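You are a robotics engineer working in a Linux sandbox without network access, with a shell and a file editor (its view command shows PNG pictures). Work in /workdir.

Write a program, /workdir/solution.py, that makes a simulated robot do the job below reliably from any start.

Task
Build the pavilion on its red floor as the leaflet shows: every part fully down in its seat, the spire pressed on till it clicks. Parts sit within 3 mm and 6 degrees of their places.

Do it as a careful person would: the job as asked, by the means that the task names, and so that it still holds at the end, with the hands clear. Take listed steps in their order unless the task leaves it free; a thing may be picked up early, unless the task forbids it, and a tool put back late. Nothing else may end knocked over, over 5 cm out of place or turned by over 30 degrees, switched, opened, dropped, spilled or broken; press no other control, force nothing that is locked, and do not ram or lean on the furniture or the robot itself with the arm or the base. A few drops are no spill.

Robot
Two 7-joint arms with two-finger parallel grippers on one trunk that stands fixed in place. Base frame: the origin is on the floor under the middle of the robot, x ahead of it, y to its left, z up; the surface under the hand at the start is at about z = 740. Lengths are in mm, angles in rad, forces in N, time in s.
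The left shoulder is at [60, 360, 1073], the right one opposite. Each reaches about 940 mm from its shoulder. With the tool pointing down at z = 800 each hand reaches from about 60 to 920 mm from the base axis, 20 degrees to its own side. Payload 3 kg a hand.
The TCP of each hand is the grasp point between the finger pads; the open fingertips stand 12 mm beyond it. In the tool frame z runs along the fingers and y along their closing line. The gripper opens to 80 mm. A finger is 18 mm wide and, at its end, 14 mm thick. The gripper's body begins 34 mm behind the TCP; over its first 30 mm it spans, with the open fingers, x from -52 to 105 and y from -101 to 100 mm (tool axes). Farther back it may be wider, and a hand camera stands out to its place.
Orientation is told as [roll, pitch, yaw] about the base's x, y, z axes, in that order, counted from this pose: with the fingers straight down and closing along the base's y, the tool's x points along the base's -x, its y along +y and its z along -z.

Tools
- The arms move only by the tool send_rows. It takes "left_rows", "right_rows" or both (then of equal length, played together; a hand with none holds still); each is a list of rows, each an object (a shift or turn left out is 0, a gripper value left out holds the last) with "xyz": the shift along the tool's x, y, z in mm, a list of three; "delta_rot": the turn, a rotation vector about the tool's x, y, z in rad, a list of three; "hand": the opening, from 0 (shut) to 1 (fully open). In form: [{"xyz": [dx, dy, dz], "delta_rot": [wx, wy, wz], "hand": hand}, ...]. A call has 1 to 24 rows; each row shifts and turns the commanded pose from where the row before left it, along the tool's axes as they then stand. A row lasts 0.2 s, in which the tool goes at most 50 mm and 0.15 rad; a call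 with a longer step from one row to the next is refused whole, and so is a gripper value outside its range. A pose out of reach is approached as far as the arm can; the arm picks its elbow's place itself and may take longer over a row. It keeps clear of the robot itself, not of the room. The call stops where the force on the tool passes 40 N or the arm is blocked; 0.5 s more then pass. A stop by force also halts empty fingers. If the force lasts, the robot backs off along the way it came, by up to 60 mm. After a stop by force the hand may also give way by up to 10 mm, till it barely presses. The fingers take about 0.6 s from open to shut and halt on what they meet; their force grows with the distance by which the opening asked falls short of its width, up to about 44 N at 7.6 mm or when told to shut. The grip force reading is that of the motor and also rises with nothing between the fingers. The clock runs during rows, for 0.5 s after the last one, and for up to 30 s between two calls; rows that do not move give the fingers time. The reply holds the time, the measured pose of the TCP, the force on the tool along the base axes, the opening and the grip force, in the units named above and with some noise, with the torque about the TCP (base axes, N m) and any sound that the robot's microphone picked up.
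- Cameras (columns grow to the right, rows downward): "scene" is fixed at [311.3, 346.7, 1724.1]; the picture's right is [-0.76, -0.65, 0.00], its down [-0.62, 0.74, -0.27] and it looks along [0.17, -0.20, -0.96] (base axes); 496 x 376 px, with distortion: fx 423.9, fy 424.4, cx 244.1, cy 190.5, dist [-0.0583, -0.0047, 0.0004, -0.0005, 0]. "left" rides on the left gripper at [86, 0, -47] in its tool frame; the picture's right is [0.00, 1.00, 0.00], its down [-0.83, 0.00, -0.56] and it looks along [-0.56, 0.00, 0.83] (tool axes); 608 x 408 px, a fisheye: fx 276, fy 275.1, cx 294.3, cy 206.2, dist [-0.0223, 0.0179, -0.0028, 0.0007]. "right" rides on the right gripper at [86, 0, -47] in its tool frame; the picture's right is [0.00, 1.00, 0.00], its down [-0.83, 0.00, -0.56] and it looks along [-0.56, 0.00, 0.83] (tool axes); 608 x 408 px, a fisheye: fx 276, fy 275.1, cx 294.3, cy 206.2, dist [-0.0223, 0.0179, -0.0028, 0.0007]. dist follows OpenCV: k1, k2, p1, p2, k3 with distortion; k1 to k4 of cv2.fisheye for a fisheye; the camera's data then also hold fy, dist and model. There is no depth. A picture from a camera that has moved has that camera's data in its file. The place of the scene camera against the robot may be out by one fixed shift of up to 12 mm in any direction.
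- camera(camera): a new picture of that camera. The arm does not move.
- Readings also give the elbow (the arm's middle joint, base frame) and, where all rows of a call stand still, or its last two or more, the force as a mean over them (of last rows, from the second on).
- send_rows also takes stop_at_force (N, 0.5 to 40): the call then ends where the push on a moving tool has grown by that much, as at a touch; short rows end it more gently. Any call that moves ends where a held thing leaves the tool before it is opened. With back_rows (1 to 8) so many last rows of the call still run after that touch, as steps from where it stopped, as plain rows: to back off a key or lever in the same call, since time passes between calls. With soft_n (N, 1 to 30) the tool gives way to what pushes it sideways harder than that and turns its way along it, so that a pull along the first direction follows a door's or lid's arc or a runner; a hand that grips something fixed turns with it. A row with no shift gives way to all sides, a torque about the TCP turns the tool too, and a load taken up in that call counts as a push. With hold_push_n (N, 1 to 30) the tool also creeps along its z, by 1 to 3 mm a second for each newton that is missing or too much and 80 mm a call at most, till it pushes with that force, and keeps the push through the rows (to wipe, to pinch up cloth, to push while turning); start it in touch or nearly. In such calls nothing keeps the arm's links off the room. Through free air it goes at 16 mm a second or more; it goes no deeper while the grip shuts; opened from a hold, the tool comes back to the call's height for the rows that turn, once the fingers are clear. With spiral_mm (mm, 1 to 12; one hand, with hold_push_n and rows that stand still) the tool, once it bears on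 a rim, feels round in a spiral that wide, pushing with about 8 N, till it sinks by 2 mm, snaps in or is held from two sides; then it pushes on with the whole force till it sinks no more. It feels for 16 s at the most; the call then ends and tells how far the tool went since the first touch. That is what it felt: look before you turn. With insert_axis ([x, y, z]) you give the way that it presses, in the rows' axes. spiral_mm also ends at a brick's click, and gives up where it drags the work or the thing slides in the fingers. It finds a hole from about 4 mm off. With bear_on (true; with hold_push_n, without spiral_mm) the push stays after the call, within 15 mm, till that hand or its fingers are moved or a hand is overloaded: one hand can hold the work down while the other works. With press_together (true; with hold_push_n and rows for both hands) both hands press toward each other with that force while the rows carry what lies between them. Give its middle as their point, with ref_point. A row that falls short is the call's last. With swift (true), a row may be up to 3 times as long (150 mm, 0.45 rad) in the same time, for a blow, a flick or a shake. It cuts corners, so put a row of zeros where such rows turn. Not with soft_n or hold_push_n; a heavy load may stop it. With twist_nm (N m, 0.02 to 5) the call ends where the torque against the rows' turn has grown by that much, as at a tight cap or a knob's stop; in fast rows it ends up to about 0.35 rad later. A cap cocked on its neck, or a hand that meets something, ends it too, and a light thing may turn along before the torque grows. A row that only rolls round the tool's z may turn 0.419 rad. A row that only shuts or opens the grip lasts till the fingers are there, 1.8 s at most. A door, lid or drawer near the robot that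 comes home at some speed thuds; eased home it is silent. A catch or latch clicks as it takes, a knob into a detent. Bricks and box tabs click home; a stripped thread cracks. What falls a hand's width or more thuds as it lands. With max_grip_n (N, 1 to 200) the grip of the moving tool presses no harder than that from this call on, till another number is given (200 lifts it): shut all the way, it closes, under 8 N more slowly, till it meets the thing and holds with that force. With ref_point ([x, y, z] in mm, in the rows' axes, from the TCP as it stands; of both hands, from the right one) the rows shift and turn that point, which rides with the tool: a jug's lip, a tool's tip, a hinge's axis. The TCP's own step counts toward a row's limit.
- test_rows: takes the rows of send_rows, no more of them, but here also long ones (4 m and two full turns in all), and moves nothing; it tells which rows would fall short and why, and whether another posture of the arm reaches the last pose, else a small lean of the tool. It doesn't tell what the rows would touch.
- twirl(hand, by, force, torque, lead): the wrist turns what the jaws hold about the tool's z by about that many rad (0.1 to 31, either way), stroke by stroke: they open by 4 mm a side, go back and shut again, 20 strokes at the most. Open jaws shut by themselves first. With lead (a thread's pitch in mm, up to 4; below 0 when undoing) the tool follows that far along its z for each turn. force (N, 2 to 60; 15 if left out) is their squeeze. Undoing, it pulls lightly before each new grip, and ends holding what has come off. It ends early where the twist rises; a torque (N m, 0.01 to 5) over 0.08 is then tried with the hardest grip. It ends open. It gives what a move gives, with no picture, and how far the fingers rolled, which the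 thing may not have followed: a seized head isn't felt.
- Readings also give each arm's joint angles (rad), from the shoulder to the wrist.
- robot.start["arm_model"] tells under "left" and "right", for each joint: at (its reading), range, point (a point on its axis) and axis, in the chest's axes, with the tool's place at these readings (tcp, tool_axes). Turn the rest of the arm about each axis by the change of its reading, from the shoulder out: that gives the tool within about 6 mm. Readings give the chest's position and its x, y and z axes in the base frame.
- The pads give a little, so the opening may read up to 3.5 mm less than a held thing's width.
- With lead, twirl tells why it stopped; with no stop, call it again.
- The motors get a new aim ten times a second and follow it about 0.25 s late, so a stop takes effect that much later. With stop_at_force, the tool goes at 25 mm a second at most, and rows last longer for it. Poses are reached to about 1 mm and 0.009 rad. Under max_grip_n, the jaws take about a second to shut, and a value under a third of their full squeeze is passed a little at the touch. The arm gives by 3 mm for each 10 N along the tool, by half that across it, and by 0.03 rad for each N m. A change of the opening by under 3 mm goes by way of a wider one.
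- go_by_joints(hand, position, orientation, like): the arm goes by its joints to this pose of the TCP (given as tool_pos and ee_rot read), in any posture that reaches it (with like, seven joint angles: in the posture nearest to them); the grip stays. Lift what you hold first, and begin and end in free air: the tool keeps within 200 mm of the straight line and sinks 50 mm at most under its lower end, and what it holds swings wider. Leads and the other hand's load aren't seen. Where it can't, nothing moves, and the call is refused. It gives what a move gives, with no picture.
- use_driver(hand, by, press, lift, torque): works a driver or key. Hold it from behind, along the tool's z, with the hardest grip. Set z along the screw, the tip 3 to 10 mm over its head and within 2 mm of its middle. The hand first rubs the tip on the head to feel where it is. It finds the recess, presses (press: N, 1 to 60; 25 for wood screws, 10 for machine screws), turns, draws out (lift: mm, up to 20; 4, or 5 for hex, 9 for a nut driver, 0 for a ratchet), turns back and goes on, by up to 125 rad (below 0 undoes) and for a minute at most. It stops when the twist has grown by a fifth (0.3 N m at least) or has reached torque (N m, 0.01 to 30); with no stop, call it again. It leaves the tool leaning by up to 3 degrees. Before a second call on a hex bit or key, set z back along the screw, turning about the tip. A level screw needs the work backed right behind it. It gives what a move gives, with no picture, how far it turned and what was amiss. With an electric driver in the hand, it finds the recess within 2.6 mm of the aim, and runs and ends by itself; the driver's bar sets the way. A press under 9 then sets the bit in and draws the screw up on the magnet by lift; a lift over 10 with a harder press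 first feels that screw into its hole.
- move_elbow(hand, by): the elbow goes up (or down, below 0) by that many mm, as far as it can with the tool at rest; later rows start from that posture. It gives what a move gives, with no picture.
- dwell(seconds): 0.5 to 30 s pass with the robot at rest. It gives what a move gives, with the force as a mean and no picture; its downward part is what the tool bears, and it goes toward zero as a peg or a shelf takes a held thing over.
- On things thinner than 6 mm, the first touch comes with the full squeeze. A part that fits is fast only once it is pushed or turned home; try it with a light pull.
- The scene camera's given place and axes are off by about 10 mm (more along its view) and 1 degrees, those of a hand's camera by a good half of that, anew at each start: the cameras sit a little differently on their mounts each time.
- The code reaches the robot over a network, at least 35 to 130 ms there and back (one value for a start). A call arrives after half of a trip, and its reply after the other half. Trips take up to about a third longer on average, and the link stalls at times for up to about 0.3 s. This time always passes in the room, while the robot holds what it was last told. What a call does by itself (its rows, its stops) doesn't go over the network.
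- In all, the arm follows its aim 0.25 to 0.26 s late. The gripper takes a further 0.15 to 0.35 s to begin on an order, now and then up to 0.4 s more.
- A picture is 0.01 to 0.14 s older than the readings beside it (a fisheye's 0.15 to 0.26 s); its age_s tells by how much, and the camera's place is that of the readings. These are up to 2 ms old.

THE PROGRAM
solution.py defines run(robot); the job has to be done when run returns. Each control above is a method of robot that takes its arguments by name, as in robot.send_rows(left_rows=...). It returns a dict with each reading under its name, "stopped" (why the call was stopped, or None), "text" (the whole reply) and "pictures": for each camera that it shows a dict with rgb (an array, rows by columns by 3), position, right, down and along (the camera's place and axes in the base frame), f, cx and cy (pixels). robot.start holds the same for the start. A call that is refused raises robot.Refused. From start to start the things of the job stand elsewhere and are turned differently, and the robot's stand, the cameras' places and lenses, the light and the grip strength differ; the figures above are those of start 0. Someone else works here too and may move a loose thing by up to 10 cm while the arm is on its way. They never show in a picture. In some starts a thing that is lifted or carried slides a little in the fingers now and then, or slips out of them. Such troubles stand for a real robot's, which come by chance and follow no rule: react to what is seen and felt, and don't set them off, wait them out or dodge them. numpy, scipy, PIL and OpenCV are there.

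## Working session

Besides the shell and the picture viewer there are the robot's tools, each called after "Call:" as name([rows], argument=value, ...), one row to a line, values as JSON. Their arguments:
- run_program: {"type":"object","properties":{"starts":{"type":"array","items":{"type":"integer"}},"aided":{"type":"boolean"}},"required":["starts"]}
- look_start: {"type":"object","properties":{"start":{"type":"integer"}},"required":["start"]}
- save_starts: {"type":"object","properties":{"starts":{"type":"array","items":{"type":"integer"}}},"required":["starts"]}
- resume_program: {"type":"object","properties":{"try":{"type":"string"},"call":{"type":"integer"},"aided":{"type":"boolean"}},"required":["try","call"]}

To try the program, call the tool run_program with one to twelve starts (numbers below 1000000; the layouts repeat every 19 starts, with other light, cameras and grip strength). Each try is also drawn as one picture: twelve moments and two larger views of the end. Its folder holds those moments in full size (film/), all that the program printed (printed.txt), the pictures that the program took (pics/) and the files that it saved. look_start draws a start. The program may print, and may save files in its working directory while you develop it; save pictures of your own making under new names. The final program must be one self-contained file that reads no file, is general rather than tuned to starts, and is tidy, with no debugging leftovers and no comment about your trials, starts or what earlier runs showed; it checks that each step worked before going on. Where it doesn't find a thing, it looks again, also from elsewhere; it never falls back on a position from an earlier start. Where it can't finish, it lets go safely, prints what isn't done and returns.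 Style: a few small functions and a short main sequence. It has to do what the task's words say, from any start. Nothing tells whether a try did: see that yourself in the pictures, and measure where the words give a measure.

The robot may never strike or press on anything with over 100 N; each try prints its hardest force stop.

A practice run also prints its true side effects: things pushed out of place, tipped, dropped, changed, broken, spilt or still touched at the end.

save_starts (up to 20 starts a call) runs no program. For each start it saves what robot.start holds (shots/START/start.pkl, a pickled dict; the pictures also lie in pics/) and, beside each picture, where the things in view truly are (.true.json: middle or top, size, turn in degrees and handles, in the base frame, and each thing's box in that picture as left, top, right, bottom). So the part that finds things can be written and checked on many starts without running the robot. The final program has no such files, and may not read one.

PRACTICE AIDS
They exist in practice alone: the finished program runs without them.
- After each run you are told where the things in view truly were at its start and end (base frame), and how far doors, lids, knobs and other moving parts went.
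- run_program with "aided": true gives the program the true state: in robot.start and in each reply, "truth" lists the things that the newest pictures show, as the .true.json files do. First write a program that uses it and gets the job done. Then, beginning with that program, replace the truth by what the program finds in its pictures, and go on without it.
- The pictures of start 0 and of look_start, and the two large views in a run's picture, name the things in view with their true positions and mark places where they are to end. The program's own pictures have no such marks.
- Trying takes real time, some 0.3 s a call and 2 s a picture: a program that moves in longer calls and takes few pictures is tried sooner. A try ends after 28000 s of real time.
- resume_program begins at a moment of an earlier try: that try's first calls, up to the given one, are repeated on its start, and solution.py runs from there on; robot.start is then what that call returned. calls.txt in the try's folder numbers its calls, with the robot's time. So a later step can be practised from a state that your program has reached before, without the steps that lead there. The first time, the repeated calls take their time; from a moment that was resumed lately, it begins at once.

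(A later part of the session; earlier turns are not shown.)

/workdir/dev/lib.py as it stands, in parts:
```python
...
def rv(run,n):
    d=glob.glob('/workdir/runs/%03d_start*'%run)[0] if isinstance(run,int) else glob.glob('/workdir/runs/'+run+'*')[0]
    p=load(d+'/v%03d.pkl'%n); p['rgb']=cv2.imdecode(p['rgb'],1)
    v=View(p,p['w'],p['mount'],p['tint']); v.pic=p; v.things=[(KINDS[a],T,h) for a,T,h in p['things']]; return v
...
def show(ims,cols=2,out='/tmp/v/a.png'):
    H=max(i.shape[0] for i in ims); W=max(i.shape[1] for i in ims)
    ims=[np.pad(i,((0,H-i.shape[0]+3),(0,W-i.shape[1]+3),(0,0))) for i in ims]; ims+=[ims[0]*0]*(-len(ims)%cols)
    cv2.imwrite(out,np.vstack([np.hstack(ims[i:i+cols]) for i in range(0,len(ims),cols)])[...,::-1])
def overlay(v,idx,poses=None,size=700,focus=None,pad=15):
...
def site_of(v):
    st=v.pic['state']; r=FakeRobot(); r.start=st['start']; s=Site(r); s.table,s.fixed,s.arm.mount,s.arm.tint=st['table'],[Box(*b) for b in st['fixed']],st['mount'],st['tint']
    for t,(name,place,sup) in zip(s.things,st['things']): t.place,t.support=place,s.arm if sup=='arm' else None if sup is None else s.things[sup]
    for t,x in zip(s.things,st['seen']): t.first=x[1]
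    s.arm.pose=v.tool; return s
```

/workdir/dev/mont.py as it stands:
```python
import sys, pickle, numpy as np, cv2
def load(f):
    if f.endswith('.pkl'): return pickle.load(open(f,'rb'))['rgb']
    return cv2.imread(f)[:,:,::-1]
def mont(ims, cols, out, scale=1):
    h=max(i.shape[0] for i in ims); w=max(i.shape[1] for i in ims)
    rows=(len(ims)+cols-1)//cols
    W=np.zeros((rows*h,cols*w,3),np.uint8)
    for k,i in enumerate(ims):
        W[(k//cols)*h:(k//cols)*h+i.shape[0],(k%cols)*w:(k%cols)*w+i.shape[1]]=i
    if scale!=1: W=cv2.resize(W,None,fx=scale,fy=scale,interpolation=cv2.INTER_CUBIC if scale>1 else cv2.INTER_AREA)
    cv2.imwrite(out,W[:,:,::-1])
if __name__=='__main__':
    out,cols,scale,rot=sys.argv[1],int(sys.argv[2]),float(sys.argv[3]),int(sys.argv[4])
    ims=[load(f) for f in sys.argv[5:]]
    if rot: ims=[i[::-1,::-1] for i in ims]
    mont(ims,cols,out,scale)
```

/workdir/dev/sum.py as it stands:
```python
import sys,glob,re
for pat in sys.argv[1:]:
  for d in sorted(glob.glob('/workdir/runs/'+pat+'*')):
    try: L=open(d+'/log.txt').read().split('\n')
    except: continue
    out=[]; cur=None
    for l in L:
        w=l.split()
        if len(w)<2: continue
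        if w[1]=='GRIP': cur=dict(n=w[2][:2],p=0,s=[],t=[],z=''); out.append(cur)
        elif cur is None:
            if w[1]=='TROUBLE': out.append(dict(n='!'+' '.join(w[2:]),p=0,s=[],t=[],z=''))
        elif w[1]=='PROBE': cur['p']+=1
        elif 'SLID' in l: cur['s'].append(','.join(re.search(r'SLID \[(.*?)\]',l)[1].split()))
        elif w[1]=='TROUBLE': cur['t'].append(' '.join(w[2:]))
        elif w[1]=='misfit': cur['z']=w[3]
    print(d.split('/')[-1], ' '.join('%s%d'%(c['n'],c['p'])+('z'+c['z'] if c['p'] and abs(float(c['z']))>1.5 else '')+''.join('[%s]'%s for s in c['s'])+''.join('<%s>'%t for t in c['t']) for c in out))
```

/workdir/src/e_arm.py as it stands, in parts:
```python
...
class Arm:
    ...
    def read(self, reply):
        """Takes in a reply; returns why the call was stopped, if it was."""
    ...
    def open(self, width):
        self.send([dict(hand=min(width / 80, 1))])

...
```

Call:
run_program(starts=[57,58,59,60,61,62,63,64,66,67,68,69])

```text
start 57: the program ran to its end; ended at 645 s after 364 calls; force stops 0; side effects: none; picture: runs/026_start57/film.png
truly, at the start (base frame, mm): pavilion floor middle [445.0, 219.0, 754.0], turned -13.0 degrees; foam pillar middle [557.0, 453.0, 811.0], turned -90.0 degrees; foam pillar middle [557.0, 381.0, 811.0], turned -90.0 degrees; foam pillar middle [667.0, 453.0, 811.0], turned -90.0 degrees; foam pillar middle [667.0, 381.0, 811.0], turned -90.0 degrees; foam railing middle [472.0, 452.0, 776.0], turned -90.0 degrees; foam railing middle [472.0, 380.0, 776.0], turned -90.0 degrees; flower urn middle [609.0, 89.0, 776.0], turned 125.0 degrees; pavilion roof middle [409.0, 16.0, 763.0], turned -98.0 degrees; onion dome middle [403.0, -127.0, 770.0], turned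 -92.0 degrees; spire middle [563.0, -61.0, 758.0], turned -49.0 degrees; drying block middle [557.0, 417.0, 751.0], turned -90.0 degrees; foam ladybird middle [457.0, -285.0, 749.0], turned -90.0 degrees
truly, at the end (base frame, mm): pavilion floor middle [446.0, 220.0, 754.0], turned -13.0 degrees; foam pillar middle [509.0, 259.0, 816.0], turned 77.0 degrees; foam pillar middle [385.0, 181.0, 816.0], turned -103.0 degrees; foam pillar middle [408.0, 282.0, 816.0], turned 167.0 degrees; foam pillar middle [486.0, 157.0, 816.0], turned -103.0 degrees; foam railing middle [497.0, 208.0, 781.0], turned 167.0 degrees; flower urn middle [446.0, 220.0, 789.0], turned 127.0 degrees; pavilion roof middle [447.0, 220.0, 891.0], turned -103.0 degrees; onion dome middle [447.0, 220.0, 932.0], turned -149.0 degrees; spire middle [447.0, 220.0, 970.0], turned -47.0 degrees; drying block middle [556.0, 410.0, 751.0], turned -88.0 degrees; clock stalk middle [455.0, -500.0, 787.0], turned -90.0 degrees; seed disc middle [457.0, -375.0, 746.0], turned -90.0 degrees; leaf pair middle [372.0, -300.0, 746.0], turned -96.0 degrees; foam ladybird middle [457.0, -285.0, 749.0], turned -90.0 degrees; leaflet middle [838.0, 245.0, 873.0], turned -93.0 degrees
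Trouble: the hand has no room to put the railing down
Trouble: the hand has no room to put the railing down
The pavilion is built.
END 644.4 364

start 58: the program ran to its end; ended at 620 s after 221 calls; force stops 0; side effects: none; picture: runs/026_start58/film.png
truly, at the start (base frame, mm): pavilion floor middle [657.0, 224.0, 754.0], turned -142.0 degrees; foam pillar middle [627.0, 471.0, 811.0], turned -97.0 degrees; foam pillar middle [618.0, 400.0, 811.0], turned -97.0 degrees; foam pillar middle [736.0, 457.0, 811.0], turned -97.0 degrees; foam pillar middle [727.0, 386.0, 811.0], turned -97.0 degrees; foam railing middle [543.0, 482.0, 776.0], turned -97.0 degrees; foam railing middle [534.0, 410.0, 776.0], turned -97.0 degrees; flower urn middle [460.0, 260.0, 776.0], turned 124.0 degrees; pavilion roof middle [766.0, -31.0, 763.0], turned 86.0 degrees; onion dome middle [558.0, 55.0, 770.0], turned 79.0 degrees; spire middle [575.0, -13.0, 758.0], turned 131.0 degrees; foam ladybird middle [557.0, -235.0, 749.0], turned -90.0 degrees; drying block middle [623.0, 435.0, 751.0], turned -97.0 degrees; leaf pair middle [472.0, -250.0, 746.0], turned -96.0 degrees; large petal ring middle [702.0, -240.0, 745.0], turned -82.0 degrees; seed disc middle [557.0, -325.0, 746.0], turned -90.0 degrees
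truly, at the end (base frame, mm): pavilion floor middle [657.0, 224.0, 754.0], turned -142.0 degrees; foam pillar middle [627.0, 471.0, 811.0], turned -97.0 degrees; foam pillar middle [618.0, 400.0, 811.0], turned -97.0 degrees; foam pillar middle [736.0, 457.0, 811.0], turned -97.0 degrees; foam pillar middle [727.0, 386.0, 811.0], turned -97.0 degrees; foam railing middle [543.0, 482.0, 776.0], turned -97.0 degrees; foam railing middle [534.0, 410.0, 776.0], turned -97.0 degrees; flower urn middle [460.0, 262.0, 757.0], turned 21.0 degrees; pavilion roof middle [766.0, -31.0, 763.0], turned 86.0 degrees; onion dome middle [558.0, 55.0, 770.0], turned 79.0 degrees; spire middle [575.0, -13.0, 758.0], turned 131.0 degrees; drying block middle [623.0, 435.0, 751.0], turned -97.0 degrees; clock stalk middle [555.0, -450.0, 787.0], turned -90.0 degrees
Trouble: the urn slipped out of the fingers
Trouble: the urn is not where it was
Trouble: the urn is not where it was
Trouble: the urn is not where it was
Trouble: the grip on the urn failed
Trouble: the grip on the urn failed
Trouble: the urn is not where it was
Not done: the urn and what follows it are not in place
END 619.5 221

start 59: the program ran to its end; ended at 220 s after 85 calls; force stops 0; side effects: none; picture: runs/026_start59/film.png
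truly, at the start (base frame, mm): pavilion floor middle [650.0, 234.0, 754.0], turned -174.0 degrees; foam pillar middle [633.0, 502.0, 811.0], turned -123.0 degrees; foam pillar middle [594.0, 442.0, 811.0], turned -123.0 degrees; foam pillar middle [725.0, 442.0, 811.0], turned -123.0 degrees; foam pillar middle [686.0, 382.0, 811.0], turned -123.0 degrees; foam railing middle [562.0, 548.0, 776.0], turned -123.0 degrees; foam railing middle [523.0, 488.0, 776.0], turned -123.0 degrees; flower urn middle [461.0, 137.0, 776.0], turned 94.0 degrees; pavilion roof middle [721.0, 19.0, 763.0], turned -111.0 degrees; onion dome middle [501.0, 7.0, 770.0], turned -140.0 degrees; spire middle [560.0, 72.0, 758.0], turned 116.0 degrees; drying block middle [613.0, 472.0, 751.0], turned -123.0 degrees; foam ladybird middle [557.0, -185.0, 749.0], turned -90.0 degrees; large petal ring middle [702.0, -190.0, 745.0], turned -82.0 degrees; leaf pair middle [472.0, -200.0, 746.0], turned -96.0 degrees; seed disc middle [557.0, -275.0, 746.0], turned -90.0 degrees
truly, at the end (base frame, mm): pavilion floor middle [650.0, 234.0, 754.0], turned -174.0 degrees; foam pillar middle [633.0, 502.0, 811.0], turned -123.0 degrees; foam pillar middle [594.0, 442.0, 811.0], turned -123.0 degrees; foam pillar middle [725.0, 442.0, 811.0], turned -123.0 degrees; foam pillar middle [686.0, 382.0, 811.0], turned -123.0 degrees; foam railing middle [562.0, 548.0, 776.0], turned -123.0 degrees; foam railing middle [523.0, 488.0, 776.0], turned -123.0 degrees; flower urn middle [461.0, 137.0, 776.0], turned 94.0 degrees; pavilion roof middle [721.0, 19.0, 763.0], turned -111.0 degrees; onion dome middle [501.0, 7.0, 770.0], turned -140.0 degrees; spire middle [560.0, 72.0, 758.0], turned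 116.0 degrees
Trouble: the urn is not in sight
Trouble: the urn is not in sight
Trouble: the urn is not in sight
Not done: the parts were not all found
END 220.0 85

start 60: the program ran to its end; ended at 500 s after 312 calls; force stops 0; side effects: none; picture: runs/026_start60/film.png
truly, at the start (base frame, mm): pavilion floor middle [694.0, 172.0, 754.0], turned -87.0 degrees; foam pillar middle [575.0, 438.0, 811.0], turned -80.0 degrees; foam pillar middle [588.0, 367.0, 811.0], turned -80.0 degrees; foam pillar middle [683.0, 457.0, 811.0], turned -80.0 degrees; foam pillar middle [696.0, 386.0, 811.0], turned -80.0 degrees; foam railing middle [491.0, 423.0, 776.0], turned -80.0 degrees; foam railing middle [504.0, 352.0, 776.0], turned -80.0 degrees; flower urn middle [493.0, 24.0, 776.0], turned 44.0 degrees; pavilion roof middle [696.0, -68.0, 763.0], turned -115.0 degrees; onion dome middle [564.0, 231.0, 770.0], turned -88.0 degrees; spire middle [555.0, 128.0, 758.0], turned -40.0 degrees; drying block middle [581.0, 402.0, 751.0], turned -80.0 degrees; foam ladybird middle [557.0, -285.0, 749.0], turned -90.0 degrees; leaf pair middle [472.0, -300.0, 746.0], turned -96.0 degrees; large petal ring middle [702.0, -290.0, 745.0], turned -82.0 degrees; seed disc middle [557.0, -375.0, 746.0], turned -90.0 degrees
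truly, at the end (base frame, mm): pavilion floor middle [695.0, 171.0, 754.0], turned -88.0 degrees; foam pillar middle [750.0, 121.0, 816.0], turned -88.0 degrees; foam pillar middle [641.0, 220.0, 816.0], turned -88.0 degrees; foam pillar middle [745.0, 225.0, 816.0], turned 92.0 degrees; foam pillar middle [646.0, 116.0, 816.0], turned -88.0 degrees; foam railing middle [694.0, 222.0, 781.0], turned -88.0 degrees; foam railing middle [698.0, 119.0, 781.0], turned -88.0 degrees; flower urn middle [696.0, 171.0, 789.0], turned 47.0 degrees; pavilion roof middle [696.0, 170.0, 891.0], turned -87.0 degrees; onion dome middle [695.0, 169.0, 932.0], turned -130.0 degrees; spire middle [695.0, 169.0, 970.0], turned -37.0 degrees; leaflet middle [947.0, 146.0, 873.0], turned -92.0 degrees; drying block middle [581.0, 402.0, 751.0], turned -80.0 degrees; leaf pair middle [472.0, -300.0, 746.0], turned -96.0 degrees; clock stalk middle [555.0, -500.0, 787.0], turned -90.0 degrees; seed disc middle [557.0, -375.0, 746.0], turned -90.0 degrees
The pavilion is built.
END 499.8 312

start 61: the program ran to its end; ended at 621 s after 355 calls; force stops 0; side effects: none; picture: runs/026_start61/film.png
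truly, at the start (base frame, mm): pavilion floor middle [705.0, 204.0, 754.0], turned -80.0 degrees; foam pillar middle [696.0, 448.0, 811.0], turned -83.0 degrees; foam pillar middle [705.0, 377.0, 811.0], turned -83.0 degrees; foam pillar middle [806.0, 462.0, 811.0], turned -83.0 degrees; foam pillar middle [814.0, 390.0, 811.0], turned -83.0 degrees; foam railing middle [612.0, 438.0, 776.0], turned -83.0 degrees; foam railing middle [621.0, 367.0, 776.0], turned -83.0 degrees; flower urn middle [569.0, 141.0, 776.0], turned 104.0 degrees; pavilion roof middle [773.0, -32.0, 763.0], turned 49.0 degrees; onion dome middle [595.0, -197.0, 770.0], turned 177.0 degrees; spire middle [632.0, -16.0, 758.0], turned 140.0 degrees; foam ladybird middle [607.0, -285.0, 749.0], turned -90.0 degrees; leaf pair middle [522.0, -300.0, 746.0], turned -96.0 degrees; large petal ring middle [752.0, -290.0, 745.0], turned -82.0 degrees; seed disc middle [607.0, -375.0, 746.0], turned -90.0 degrees; drying block middle [701.0, 413.0, 751.0], turned -83.0 degrees
truly, at the end (base frame, mm): pavilion floor middle [708.0, 203.0, 754.0], turned -79.0 degrees; foam pillar middle [769.0, 161.0, 816.0], turned 9.0 degrees; foam pillar middle [648.0, 245.0, 816.0], turned -80.0 degrees; foam pillar middle [749.0, 263.0, 816.0], turned 10.0 degrees; foam pillar middle [667.0, 142.0, 816.0], turned -79.0 degrees; foam railing middle [699.0, 253.0, 781.0], turned -79.0 degrees; foam railing middle [718.0, 151.0, 781.0], turned -79.0 degrees; flower urn middle [708.0, 202.0, 789.0], turned 100.0 degrees; pavilion roof middle [709.0, 202.0, 891.0], turned -79.0 degrees; onion dome middle [709.0, 202.0, 932.0], turned -127.0 degrees; spire middle [709.0, 202.0, 970.0], turned 135.0 degrees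; drying block middle [701.0, 413.0, 751.0], turned -83.0 degrees; leaflet middle [1006.0, 77.0, 873.0], turned -90.0 degrees
Trouble: the arm was stopped on its way
Trouble: the hand has no room for the spire
The pavilion is built.
END 620.8 355

start 62: the program ran to its end; ended at 840 s after 442 calls; force stops 0; side effects: none; picture: runs/026_start62/film.png
truly, at the start (base frame, mm): pavilion floor middle [711.0, 163.0, 754.0], turned 78.0 degrees; foam pillar middle [697.0, 441.0, 811.0], turned -100.0 degrees; foam pillar middle [684.0, 370.0, 811.0], turned -100.0 degrees; foam pillar middle [805.0, 421.0, 811.0], turned -100.0 degrees; foam pillar middle [792.0, 350.0, 811.0], turned -100.0 degrees; foam railing middle [613.0, 456.0, 776.0], turned -100.0 degrees; foam railing middle [600.0, 385.0, 776.0], turned -100.0 degrees; flower urn middle [567.0, -157.0, 776.0], turned -122.0 degrees; pavilion roof middle [750.0, -56.0, 763.0], turned -143.0 degrees; onion dome middle [582.0, -22.0, 770.0], turned -89.0 degrees; spire middle [501.0, 150.0, 758.0], turned 169.0 degrees; drying block middle [690.0, 406.0, 751.0], turned -100.0 degrees; leaf pair middle [522.0, -300.0, 746.0], turned -96.0 degrees; foam ladybird middle [607.0, -285.0, 749.0], turned -90.0 degrees; seed disc middle [607.0, -375.0, 746.0], turned -90.0 degrees
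truly, at the end (base frame, mm): pavilion floor middle [711.0, 163.0, 754.0], turned 78.0 degrees; foam pillar middle [773.0, 203.0, 816.0], turned -103.0 degrees; foam pillar middle [649.0, 122.0, 816.0], turned -102.0 degrees; foam pillar middle [751.0, 100.0, 816.0], turned -102.0 degrees; foam pillar middle [671.0, 224.0, 816.0], turned -102.0 degrees; foam railing middle [721.0, 214.0, 781.0], turned 78.0 degrees; foam railing middle [701.0, 112.0, 781.0], turned -102.0 degrees; flower urn middle [711.0, 163.0, 789.0], turned -119.0 degrees; pavilion roof middle [712.0, 163.0, 891.0], turned -102.0 degrees; onion dome middle [712.0, 163.0, 932.0], turned -151.0 degrees; spire middle [712.0, 163.0, 970.0], turned 172.0 degrees; drying block middle [688.0, 392.0, 751.0], turned -97.0 degrees; leaflet middle [1023.0, 262.0, 873.0], turned -87.0 degrees
Trouble: the dome slipped out of the fingers
The pavilion is built.
END 839.0 442

start 63: the program crashed; ended at 529 s after 280 calls; force stops 0; side effects: none; picture: runs/026_start63/film.png
truly, at the start (base frame, mm): pavilion floor middle [630.0, 171.0, 754.0], turned -92.0 degrees; foam pillar middle [655.0, 397.0, 811.0], turned -102.0 degrees; foam pillar middle [640.0, 327.0, 811.0], turned -102.0 degrees; foam pillar middle [762.0, 375.0, 811.0], turned -102.0 degrees; foam pillar middle [748.0, 304.0, 811.0], turned -102.0 degrees; foam railing middle [571.0, 415.0, 776.0], turned -102.0 degrees; foam railing middle [557.0, 344.0, 776.0], turned -102.0 degrees; flower urn middle [445.0, 313.0, 776.0], turned -11.0 degrees; pavilion roof middle [746.0, -24.0, 763.0], turned -103.0 degrees; onion dome middle [472.0, 93.0, 770.0], turned 135.0 degrees; spire middle [586.0, -3.0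, 758.0], turned 83.0 degrees; drying block middle [647.0, 362.0, 751.0], turned -102.0 degrees; foam ladybird middle [557.0, -285.0, 749.0], turned -90.0 degrees; leaf pair middle [472.0, -300.0, 746.0], turned -96.0 degrees; large petal ring middle [702.0, -290.0, 745.0], turned -82.0 degrees; seed disc middle [557.0, -375.0, 746.0], turned -90.0 degrees
truly, at the end (base frame, mm): pavilion floor middle [632.0, 170.0, 754.0], turned -92.0 degrees; foam pillar middle [686.0, 221.0, 816.0], turned -92.0 degrees; foam pillar middle [578.0, 120.0, 816.0], turned -93.0 degrees; foam pillar middle [682.0, 116.0, 816.0], turned -91.0 degrees; foam pillar middle [582.0, 224.0, 816.0], turned 89.0 degrees; foam railing middle [634.0, 222.0, 781.0], turned -92.0 degrees; foam railing middle [630.0, 118.0, 781.0], turned -92.0 degrees; flower urn middle [632.0, 170.0, 789.0], turned -14.0 degrees; pavilion roof middle [677.0, -98.0, 763.0], turned -99.0 degrees; onion dome middle [472.0, 93.0, 770.0], turned 135.0 degrees; spire middle [586.0, -3.0, 758.0], turned 83.0 degrees; leaf pair middle [472.0, -300.0, 746.0], turned -96.0 degrees; clock stalk middle [555.0, -500.0, 787.0], turned -90.0 degrees; drying block middle [649.0, 376.0, 751.0], turned -105.0 degrees; seed disc middle [557.0, -375.0, 746.0], turned -90.0 degrees
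Trouble: the roof is not where it was
END 528.4 280
Traceback (most recent call last):
  File "solution.py", line 1453, in run
    try: _run(_Proxy(robot))
         ~~~~^^^^^^^^^^^^^^^
  File "solution.py", line 1368, in run
    persist(site, jobs[done:])
    ~~~~~~~^^^^^^^^^^^^^^^^^^^
  File "solution.py", line 1340, in persist
    recover(site, part, support, seat, regrip=attempt % 2 == 0)
    ~~~~~~~^^^^^^^^^^^^^^^^^^^^^^^^^^^^^^^^^^^^^^^^^^^^^^^^^^^^
  File "solution.py", line 1324, in recover
    seek(site, part, views, [part.home, was_at, support.pose @ seat])
    ~~~~^^^^^^^^^^^^^^^^^^^^^^^^^^^^^^^^^^^^^^^^^^^^^^^^^^^^^^^^^^^^^
  File "solution.py", line 1389, in new
    r = old(*a, **k); after(r, *a, **k); return r
  File "solution.py", line 969, in seek
    for spot in spots + colour_spots(site, views, part, points):
                        ~~~~~~~~~~~~^^^^^^^^^^^^^^^^^^^^^^^^^^^
  File "solution.py", line 1389, in new
    r = old(*a, **k); after(r, *a, **k); return r
  File "solution.py", line 908, in colour_spots
    votes.append(sample(cv2.dilate(mask, np.ones((3, 3))), view.project(points)) > 0)
                 ~~~~~~^^^^^^^^^^^^^^^^^^^^^^^^^^^^^^^^^^^^^^^^^^^^^^^^^^^^^^^^^
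  File "solution.py", line 310, in sample
    return cv2.remap(image, pixels[..., 0], pixels[..., 1], cv2.INTER_LINEAR, borderMode=cv2.BORDER_REPLICATE)
           ~~~~~~~~~^^^^^^^^^^^^^^^^^^^^^^^^^^^^^^^^^^^^^^^^^^^^^^^^^^^^^^^^^^^^^^^^^^^^^^^^^^^^^^^^^^^^^^^^^^
cv2.error: OpenCV(4.12.0) /io/opencv/modules/imgproc/src/imgwarp.cpp:1713: error: (-215:Assertion failed) dst.cols < SHRT_MAX && dst.rows < SHRT_MAX && src.cols < SHRT_MAX && src.rows < SHRT_MAX in function 'remap'

start 64: the program ran to its end; ended at 493 s after 305 calls; force stops 0; side effects: none; picture: runs/026_start64/film.png
truly, at the start (base frame, mm): pavilion floor middle [638.0, 260.0, 754.0], turned 19.0 degrees; foam pillar middle [529.0, 509.0, 811.0], turned -101.0 degrees; foam pillar middle [515.0, 439.0, 811.0], turned -101.0 degrees; foam pillar middle [637.0, 488.0, 811.0], turned -101.0 degrees; foam pillar middle [622.0, 417.0, 811.0], turned -101.0 degrees; foam railing middle [445.0, 526.0, 776.0], turned -101.0 degrees; foam railing middle [431.0, 455.0, 776.0], turned -101.0 degrees; flower urn middle [416.0, 257.0, 776.0], turned -36.0 degrees; pavilion roof middle [552.0, 49.0, 763.0], turned -71.0 degrees; onion dome middle [396.0, 63.0, 770.0], turned 92.0 degrees; spire middle [495.0, 253.0, 758.0], turned -140.0 degrees; drying block middle [522.0, 474.0, 751.0], turned -101.0 degrees; foam ladybird middle [507.0, -185.0, 749.0], turned -90.0 degrees; large petal ring middle [652.0, -190.0, 745.0], turned -82.0 degrees; leaf pair middle [422.0, -200.0, 746.0], turned -96.0 degrees; seed disc middle [507.0, -275.0, 746.0], turned -90.0 degrees
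truly, at the end (base frame, mm): pavilion floor middle [637.0, 260.0, 754.0], turned 19.0 degrees; foam pillar middle [703.0, 227.0, 816.0], turned -72.0 degrees; foam pillar middle [571.0, 292.0, 816.0], turned -71.0 degrees; foam pillar middle [605.0, 194.0, 816.0], turned -71.0 degrees; foam pillar middle [670.0, 326.0, 816.0], turned -71.0 degrees; foam railing middle [687.0, 276.0, 781.0], turned -161.0 degrees; foam railing middle [588.0, 243.0, 781.0], turned -161.0 degrees; flower urn middle [637.0, 259.0, 789.0], turned -32.0 degrees; pavilion roof middle [638.0, 259.0, 891.0], turned -71.0 degrees; onion dome middle [637.0, 259.0, 932.0], turned 67.0 degrees; spire middle [637.0, 259.0, 970.0], turned -136.0 degrees; leaflet middle [899.0, 340.0, 873.0], turned -93.0 degrees; drying block middle [522.0, 474.0, 751.0], turned -101.0 degrees; clock stalk middle [505.0, -400.0, 787.0], turned -90.0 degrees
The pavilion is built.
END 492.4 305

start 66: the program ran to its end; ended at 563 s after 324 calls; force stops 0; side effects: none; picture: runs/026_start66/film.png
truly, at the start (base frame, mm): pavilion floor middle [657.0, 228.0, 754.0], turned 147.0 degrees; foam pillar middle [710.0, 492.0, 811.0], turned -97.0 degrees; foam pillar middle [700.0, 420.0, 811.0], turned -97.0 degrees; foam pillar middle [819.0, 478.0, 811.0], turned -97.0 degrees; foam pillar middle [810.0, 406.0, 811.0], turned -97.0 degrees; foam railing middle [625.0, 503.0, 776.0], turned -97.0 degrees; foam railing middle [616.0, 431.0, 776.0], turned -97.0 degrees; flower urn middle [820.0, 270.0, 776.0], turned 36.0 degrees; pavilion roof middle [723.0, 18.0, 763.0], turned -83.0 degrees; onion dome middle [563.0, 20.0, 770.0], turned 102.0 degrees; spire middle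 [495.0, -97.0, 758.0], turned -168.0 degrees; foam ladybird middle [607.0, -235.0, 749.0], turned -90.0 degrees; large petal ring middle [752.0, -240.0, 745.0], turned -82.0 degrees; leaf pair middle [522.0, -250.0, 746.0], turned -96.0 degrees; seed disc middle [607.0, -325.0, 746.0], turned -90.0 degrees; drying block middle [705.0, 456.0, 751.0], turned -97.0 degrees
truly, at the end (base frame, mm): pavilion floor middle [656.0, 228.0, 754.0], turned 147.0 degrees; foam pillar middle [640.0, 300.0, 816.0], turned -123.0 degrees; foam pillar middle [672.0, 157.0, 816.0], turned -123.0 degrees; foam pillar middle [728.0, 244.0, 816.0], turned -123.0 degrees; foam pillar middle [584.0, 213.0, 816.0], turned -123.0 degrees; foam railing middle [612.0, 256.0, 781.0], turned 147.0 degrees; flower urn middle [656.0, 229.0, 789.0], turned 34.0 degrees; pavilion roof middle [656.0, 228.0, 891.0], turned -123.0 degrees; onion dome middle [656.0, 228.0, 932.0], turned 114.0 degrees; spire middle [656.0, 228.0, 970.0], turned -155.0 degrees; drying block middle [703.0, 435.0, 751.0], turned -94.0 degrees; leaflet middle [981.0, 153.0, 873.0], turned -93.0 degrees
The pavilion is built.
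END 562.2 324

start 67: the program ran to its end; ended at 514 s after 303 calls; force stops 0; side effects: none; picture: runs/026_start67/film.png
truly, at the start (base frame, mm): pavilion floor middle [605.0, 190.0, 754.0], turned -72.0 degrees; foam pillar middle [607.0, 455.0, 811.0], turned -80.0 degrees; foam pillar middle [619.0, 384.0, 811.0], turned -80.0 degrees; foam pillar middle [716.0, 473.0, 811.0], turned -80.0 degrees; foam pillar middle [728.0, 402.0, 811.0], turned -80.0 degrees; foam railing middle [523.0, 440.0, 776.0], turned -80.0 degrees; foam railing middle [535.0, 369.0, 776.0], turned -80.0 degrees; flower urn middle [433.0, 57.0, 776.0], turned 99.0 degrees; pavilion roof middle [576.0, -77.0, 763.0], turned -23.0 degrees; onion dome middle [432.0, 263.0, 770.0], turned -4.0 degrees; spire middle [707.0, 58.0, 758.0], turned -15.0 degrees; leaflet middle [876.0, 152.0, 873.0], turned -91.0 degrees; large petal ring middle [652.0, -290.0, 745.0], turned -82.0 degrees; foam ladybird middle [507.0, -285.0, 749.0], turned -90.0 degrees; drying block middle [613.0, 419.0, 751.0], turned -80.0 degrees
truly, at the end (base frame, mm): pavilion floor middle [606.0, 191.0, 754.0], turned -72.0 degrees; foam pillar middle [671.0, 157.0, 816.0], turned 18.0 degrees; foam pillar middle [540.0, 224.0, 816.0], turned -72.0 degrees; foam pillar middle [640.0, 257.0, 816.0], turned -73.0 degrees; foam pillar middle [572.0, 125.0, 816.0], turned -72.0 degrees; foam railing middle [590.0, 241.0, 781.0], turned -72.0 degrees; foam railing middle [622.0, 142.0, 781.0], turned 108.0 degrees; flower urn middle [606.0, 191.0, 789.0], turned 102.0 degrees; pavilion roof middle [606.0, 191.0, 891.0], turned -72.0 degrees; onion dome middle [606.0, 190.0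, 932.0], turned -16.0 degrees; spire middle [606.0, 190.0, 970.0], turned -12.0 degrees; leaflet middle [876.0, 152.0, 873.0], turned -91.0 degrees; drying block middle [613.0, 419.0, 751.0], turned -80.0 degrees; leaf pair middle [422.0, -300.0, 746.0], turned -96.0 degrees; clock stalk middle [505.0, -500.0, 787.0], turned -90.0 degrees; seed disc middle [507.0, -375.0, 746.0], turned -90.0 degrees
The pavilion is built.
END 513.3 303

start 68: the program ran to its end; ended at 542 s after 308 calls; force stops 0; side effects: none; picture: runs/026_start68/film.png
truly, at the start (base frame, mm): pavilion floor middle [454.0, 179.0, 754.0], turned 177.0 degrees; foam pillar middle [464.0, 402.0, 811.0], turned -83.0 degrees; foam pillar middle [473.0, 330.0, 811.0], turned -83.0 degrees; foam pillar middle [574.0, 415.0, 811.0], turned -83.0 degrees; foam pillar middle [582.0, 344.0, 811.0], turned -83.0 degrees; foam railing middle [380.0, 392.0, 776.0], turned -83.0 degrees; foam railing middle [389.0, 320.0, 776.0], turned -83.0 degrees; flower urn middle [364.0, -175.0, 776.0], turned 146.0 degrees; pavilion roof middle [552.0, -43.0, 763.0], turned 28.0 degrees; onion dome middle [624.0, 142.0, 770.0], turned 96.0 degrees; spire middle [341.0, -54.0, 758.0], turned 153.0 degrees; drying block middle [469.0, 366.0, 751.0], turned -83.0 degrees; foam ladybird middle [457.0, -285.0, 749.0], turned -90.0 degrees; large petal ring middle [602.0, -290.0, 745.0], turned -82.0 degrees; leaf pair middle [372.0, -300.0, 746.0], turned -96.0 degrees; seed disc middle [457.0, -375.0, 746.0], turned -90.0 degrees
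truly, at the end (base frame, mm): pavilion floor middle [456.0, 180.0, 754.0], turned 177.0 degrees; foam pillar middle [510.0, 229.0, 816.0], turned 176.0 degrees; foam pillar middle [401.0, 131.0, 816.0], turned -93.0 degrees; foam pillar middle [407.0, 235.0, 816.0], turned -94.0 degrees; foam pillar middle [504.0, 126.0, 816.0], turned -93.0 degrees; foam railing middle [404.0, 184.0, 781.0], turned -3.0 degrees; foam railing middle [508.0, 177.0, 781.0], turned 176.0 degrees; flower urn middle [456.0, 180.0, 789.0], turned 127.0 degrees; pavilion roof middle [456.0, 180.0, 891.0], turned -3.0 degrees; onion dome middle [456.0, 180.0, 932.0], turned 122.0 degrees; spire middle [456.0, 180.0, 970.0], turned 164.0 degrees; drying block middle [469.0, 366.0, 751.0], turned -83.0 degrees; clock stalk middle [455.0, -500.0, 787.0], turned -90.0 degrees; seed disc middle [457.0, -375.0, 746.0], turned -90.0 degrees; leaf pair middle [372.0, -300.0, 746.0], turned -96.0 degrees; leaflet middle [835.0, 189.0, 873.0], turned -95.0 degrees
The pavilion is built.
END 541.8 308

start 69: the program ran to its end; ended at 638 s after 358 calls; force stops 0; side effects: none; picture: runs/026_start69/film.png
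truly, at the start (base frame, mm): pavilion floor middle [571.0, 147.0, 754.0], turned -99.0 degrees; foam pillar middle [505.0, 407.0, 811.0], turned -109.0 degrees; foam pillar middle [482.0, 339.0, 811.0], turned -109.0 degrees; foam pillar middle [609.0, 372.0, 811.0], turned -109.0 degrees; foam pillar middle [586.0, 304.0, 811.0], turned -109.0 degrees; foam railing middle [424.0, 434.0, 776.0], turned -109.0 degrees; foam railing middle [401.0, 366.0, 776.0], turned -109.0 degrees; flower urn middle [462.0, -29.0, 776.0], turned 120.0 degrees; pavilion roof middle [698.0, -72.0, 763.0], turned 152.0 degrees; onion dome middle [391.0, 75.0, 770.0], turned 53.0 degrees; spire middle [422.0, 182.0, 758.0], turned -43.0 degrees; drying block middle [494.0, 373.0, 751.0], turned -109.0 degrees; large petal ring middle [602.0, -290.0, 745.0], turned -82.0 degrees; foam ladybird middle [457.0, -285.0, 749.0], turned -90.0 degrees; leaf pair middle [372.0, -300.0, 746.0], turned -96.0 degrees; leaflet middle [821.0, 284.0, 873.0], turned -97.0 degrees
truly, at the end (base frame, mm): pavilion floor middle [563.0, 128.0, 754.0], turned -98.0 degrees; foam pillar middle [621.0, 172.0, 816.0], turned -8.0 degrees; foam pillar middle [504.0, 83.0, 816.0], turned -98.0 degrees; foam pillar middle [607.0, 69.0, 816.0], turned -99.0 degrees; foam pillar middle [518.0, 187.0, 816.0], turned -98.0 degrees; foam railing middle [570.0, 180.0, 781.0], turned 82.0 degrees; foam railing middle [556.0, 77.0, 781.0], turned -98.0 degrees; flower urn middle [562.0, 127.0, 789.0], turned 141.0 degrees; pavilion roof middle [562.0, 128.0, 891.0], turned 172.0 degrees; onion dome middle [563.0, 128.0, 932.0], turned 32.0 degrees; spire middle [563.0, 128.0, 970.0], turned -15.0 degrees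; leaflet middle [821.0, 284.0, 873.0], turned -97.0 degrees; drying block middle [494.0, 373.0, 751.0], turned -108.0 degrees; clock stalk middle [455.0, -500.0, 787.0], turned -90.0 degrees; seed disc middle [457.0, -375.0, 746.0], turned -90.0 degrees; leaf pair middle [372.0, -300.0, 746.0], turned -96.0 degrees
Trouble: the dome is not where it was
The pavilion is built.
END 637.5 358
```

```bash
cd /workdir && python3 dev/sum.py 026 | cut -c1-330
```

```text
026_start57 ur1 ra0 ra1 ra0<the hand has no room to put the railing down><the hand has no room to put the railing down> ra1 pi1 pi1 pi1 pi1 ro1 do1 sp1
026_start58 ur0<the urn slipped out of the fingers> ur0 ur0<the urn is not where it was> ur0<the urn is not where it was> ur0<the urn is not where it was> ur0<the grip on the urn failed> ur0<the grip on the urn failed> ur0<the urn is not where it was><the urn and what follows it are not in place>
026_start59 !the urn is not in sight0 !the urn is not in sight0 !the urn is not in sight0 !the parts were not all found0
026_start60 ur1 ra1 ra1 pi1 pi1 pi1 pi1 ro1 do1 sp1
026_start61 ur1 ra1 ra4 pi1 pi1 pi1 pi1 ro1<the arm was stopped on its way> do1 sp0<the hand has no room for the spire> sp1
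026_start62 ur1 ra0 ra1 ra1 pi1 pi1 pi1 pi1 ro1 do0<the dome slipped out of the fingers> do0[1.6,0.,-2.3] do0[0.7,0.2,-1.4] do1 sp1
026_start63 ur1 ra0 ra1 ra2 pi1[-0.7,-0.3,0.7] pi1 pi1 pi1 ro0<the roof is not where it was>
026_start64 ur1 ra1 ra1 pi1 pi1 pi1 pi1 ro1 do1 sp1
026_start66 ur1 ra0 ra1 ra1 pi1 pi1 pi1 pi1 ro1 do1 sp1
026_start67 ur1 ra1 ra1 pi1 pi1 pi1 pi1 ro1 do1 sp1
026_start68 ur1 ra1 ra2 pi1 pi1 pi1 pi1 ro1 do1 sp1
026_start69 ur1 ur0 ra1 ra1 pi1 pi1 pi1 pi1 ro1 do0<the dome is not where it was> do1 sp1
```

```bash
cd /workdir && grep -v "swing\|find \|held" runs/026_start58/log.txt | cut -c1-170 | head -70
```

```text
  37 mount 8 0.91 [656.4 223.4 740.0|0.0 0.0 37.8] [-6.1 1.8 -0.0|-0.5 0.1 -0.1]
  37 GRIP urn 0.0 at [459.9 260.5 740. ] tilt 0 h [ 0.  0. 47.] yaw,pitch [30. -0.  0.]
  70   v9 spot urn 0.83 d [ 0.3 -0.2  0.   0.   0.   0. ] [460.2 260.3 740. ]
  73   v10 spot urn 0.80 d [-0.2 -0.   0.   0.   0.   0. ] [460.  260.2 740. ]
  77   v11 spot urn 0.85 d [-0.   0.1  0.   0.   0.   0. ] [459.9 260.3 740. ]
  81   closed 35.5 [-0.6  0.5  0.3]
  81   v12 spot urn 0.91 d [0.  0.3 0.  0.  0.  0. ] [460.  260.7 740. ]
  88 TROUBLE the urn slipped out of the fingers
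 108   spots [[551.0, 323.0, 766.0], [537.0, 297.0, 816.0]]
 126    standing_fits [19, 20, 21] ('0.23', '[559.8 306.9 740.0|0.0 0.0 0.0]')
 126    toppled_fits [19, 20, 21] ('0.84', '[563.0 296.7 754.4|-53.2 -73.0 -57.6]')
 126 SEEK urn [563.  296.7 754.4] tilt 85
 126 GRIP urn 7.1 at [563.  296.7 754.4] tilt 85 h [ 1.9  0.  46.1] yaw,pitch [-72.2  29.2   0. ]
 162   v22 spot urn 0.99 d [ 0.4 -0.5  0.  -0.   0.  -0.3] [563.4 296.2 754.4]
 165   v23 spot urn 0.95 d [-0.2 -0.2  0.   0.  -0.   0. ] [563.1 296.  754.4]
 168   v24 spot urn 0.89 d [ 0.5  0.4  0.   0.  -0.  -0. ] [563.6 296.4 754.4]
 172   closed 35.6 [0.2 0.2 0.5]
 172   v25 spot urn 0.86 d [ 0.2 -1.3  0.  -0.   0.  -1.3] [563.8 295.1 754.4]
 183   REPLY the force on the tool changed by a [] F [ 0.3 -0.1  0.1] w 35.6
 186 SET DOWN [471.3 226.8 754.5]
 206   spots [[462.0, 255.0, 765.0], [461.0, 239.0, 809.0]]
 221    standing_fits [32, 33, 34] ('0.20', '[463.1 263.2 740.0|0.0 0.0 0.0]')
 221    toppled_fits [32, 33, 34] ('0.82', '[472.2 228.1 754.3|-53.2 -73.2 -57.4]')
 221 SEEK urn [472.2 228.1 754.3] tilt 86
 221 GRIP urn 4.1 at [472.2 228.1 754.3] tilt 86 h [ 0.  0. 47.] yaw,pitch [-72.  -16.9   0. ]
 247   v35 spot urn 0.92 d [ 0.1 -0.2  0.  -0.   0.  -0.1] [472.3 227.8 754.3]
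 250   v36 spot urn 0.70 d [-0.2 -0.1  0.  -0.   0.  -0.4] [472.1 227.7 754.3]
 253   v37 spot urn 0.35 d [-3.2  4.6  0.   0.   0.  -2.2] [468.9 232.3 754.3]
 253 TROUBLE the urn is not where it was
 277   spots [[462.0, 255.0, 765.0], [458.0, 238.0, 813.0]]
 290    standing_fits [42, 43, 44] ('0.20', '[463.0 263.3 740.0|0.0 0.0 0.0]')
 290    toppled_fits [42, 43, 44] ('0.82', '[472.1 228.1 754.1|-52.9 -73.0 -57.5]')
 290 SEEK urn [471.9 227.7 754.2] tilt 86
 290 GRIP urn 5.1 at [471.9 227.7 754.2] tilt 86 h [ 0.  0. 47.] yaw,pitch [-72.5 -16.9   0. ]
 313   v45 spot urn 0.93 d [ 0.3  0.2  0.  -0.   0.   0.3] [472.2 227.8 754.2]
 316   v46 spot urn 0.63 d [-0.1 -1.1  0.  -0.  -0.  -0.4] [472.1 226.8 754.2]
 319   v47 spot urn 0.47 d [-3.1 -0.8  0.   0.  -0.  -3.2] [469.  226.  754.2]
 319 TROUBLE the urn is not where it was
 341   spots [[462.0, 255.0, 765.0], [459.0, 236.0, 812.0]]
 357    standing_fits [52, 53, 54] ('0.24', '[463.1 263.5 740.0|0.0 0.0 0.0]')
 357    toppled_fits [52, 53, 54] ('0.83', '[472.1 228.2 754.3|-53.1 -73.1 -57.4]')
 357 SEEK urn [472.1 228.2 754.3] tilt 85
 357 GRIP urn 6.0 at [472.1 228.2 754.3] tilt 85 h [ 0.  0. 47.] yaw,pitch [-71.9 -16.7   0. ]
 383   v55 spot urn 0.93 d [ 0.2 -0.2  0.  -0.  -0.  -0.2] [472.3 228.  754.3]
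 386   v56 spot urn 0.74 d [-0.5  0.5  0.   0.  -0.  -0.2] [471.8 228.5 754.3]
 389   v57 spot urn 0.42 d [-2.7 -1.8  0.   0.  -0.  -3.3] [469.1 226.7 754.3]
 389 TROUBLE the urn is not where it was
 413   spots [[462.0, 255.0, 765.0], [461.0, 238.0, 808.0]]
 427    standing_fits [62, 63, 64] ('0.22', '[463.0 263.3 740.0|0.0 0.0 0.0]')
 427    toppled_fits [62, 63, 64] ('0.80', '[471.6 228.3 754.7|-52.9 -73.0 -57.5]')
 427 SEEK urn [471.4 228.3 754.8] tilt 85
 427 GRIP urn 7.0 at [471.4 228.3 754.8] tilt 85 h [ 0.  0. 47.] yaw,pitch [-72.4 -16.7  -0.1]
 452   v65 spot urn 0.91 d [ 0.4  0.6  0.  -0.   0.   0.3] [471.8 228.9 754.8]
 455   v66 spot urn 0.82 d [-0.4  0.9  0.   0.  -0.   0. ] [471.5 229.8 754.8]
 458   v67 spot urn 0.61 d [-2.5  0.5  0.  -0.   0.  -2.8] [468.9 230.3 754.8]
 463   closed 35.7 [ 0.2 -0.4 -0.2]
 463   v68 spot urn 0.38 d [  2.8 -12.    0.   -0.   -0.   -3.6] [471.8 218.3 754.8]
 463 TROUBLE the grip on the urn failed
 486   spots [[462.0, 255.0, 765.0], [461.0, 239.0, 808.0]]
 501    standing_fits [73, 74, 75] ('0.20', '[462.6 263.4 740.0|0.0 0.0 0.0]')
 501    toppled_fits [73, 74, 75] ('0.82', '[471.8 227.9 754.6|-52.9 -73.3 -57.1]')
 501 SEEK urn [471.8 227.9 754.6] tilt 86
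 501 GRIP urn 8.0 at [471.8 227.9 754.6] tilt 86 h [ 0.  0. 47.] yaw,pitch [-71.6 -16.8   0. ]
 528   v76 spot urn 0.92 d [ 0.1  0.2  0.  -0.   0.  -0.2] [471.8 228.1 754.6]
 531   v77 spot urn 0.79 d [-0.1  0.1  0.  -0.  -0.  -0.2] [471.8 228.2 754.6]
 534   v78 spot urn 0.56 d [-2.7  1.1  0.  -0.   0.  -2.6] [469.  229.3 754.6]
 538   closed 35.8 [0.2 0.5 0.9]
 538   v79 spot urn 0.41 d [-2.4 -0.3  0.   0.   0.  -2.7] [466.6 229.  754.6]
 538 TROUBLE the grip on the urn failed
 562   spots [[462.0, 254.0, 765.0], [460.0, 237.0, 809.0]]
```

```bash
cd /workdir && cat > /tmp/s.py <<'EOF'
exec(open('/workdir/dev/lib.py').read())
ims=[]
for n in (24,25,35,36,37,68):
    v=rv('026_start58',n); ims.append(overlay(v,[2],size=400,pad=45))
show(ims,3)
s=site_of(rv('026_start59',10)); ims=[]
for n in (1,2,3,4):
    v=rv('026_start59',n); ims.append(np.ascontiguousarray(v.pic['rgb'][::-1,::-1]))
show(ims,2,'/tmp/v/b.png')
EOF
python3 /tmp/s.py; grep -v swing runs/026_start59/log.txt | head -24
```

```text
  38 mount 8 0.93 [649.4 233.4 740.0|0.0 0.0 5.7] [1.0 -1.0 1.2|0.1 0.3 0.0]
  38 find floor True [649.3 233.4 740.0|0.0 0.0 5.7]
  38 find block True [613.3 471.5 740.0|-0.0 -0.0 -122.9]
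  38 find urn False [0.0 0.0 0.0|0.0 0.0 0.0]
  38 find roof True [720.3 18.9 740.0|0.0 0.0 69.3]
  38 find dome True [500.3 6.8 740.0|0.0 0.0 0.0]
  38 find spire True [559.3 72.3 740.0|0.0 0.0 0.0]
  74 find urn False [0.0 0.0 0.0|0.0 0.0 0.0]
  74 TROUBLE the urn is not in sight
 130 mount 12 0.93 [649.2 233.4 740.0|0.0 0.0 5.7] [0.9 -0.6 1.2|0.2 0.3 0.1]
 130 find floor True [649.1 233.4 740.0|0.0 0.0 5.7]
 130 find block True [613.0 471.7 740.0|-0.0 -0.0 -122.9]
 130 find urn False [0.0 0.0 0.0|0.0 0.0 0.0]
 130 find roof True [720.1 18.8 740.0|0.0 0.0 69.3]
 130 find dome True [500.2 6.8 740.0|0.0 0.0 0.0]
 130 find spire True [559.3 72.3 740.0|0.0 0.0 -0.0]
 163 find urn False [0.0 0.0 0.0|0.0 0.0 0.0]
 163 TROUBLE the urn is not in sight
 196 mount 8 0.93 [649.4 233.5 740.0|0.0 0.0 5.7] [0.9 -1.0 1.3|0.1 0.3 0.1]
 196 find floor True [649.4 233.5 740.0|0.0 0.0 5.6]
 196 find block True [613.6 471.8 740.0|-0.0 -0.0 -122.9]
 196 find urn False [0.0 0.0 0.0|0.0 0.0 0.0]
 196 find roof True [720.2 19.0 740.0|0.0 0.0 69.3]
 196 find dome True [500.4 6.9 740.0|0.0 0.0 0.1]
```

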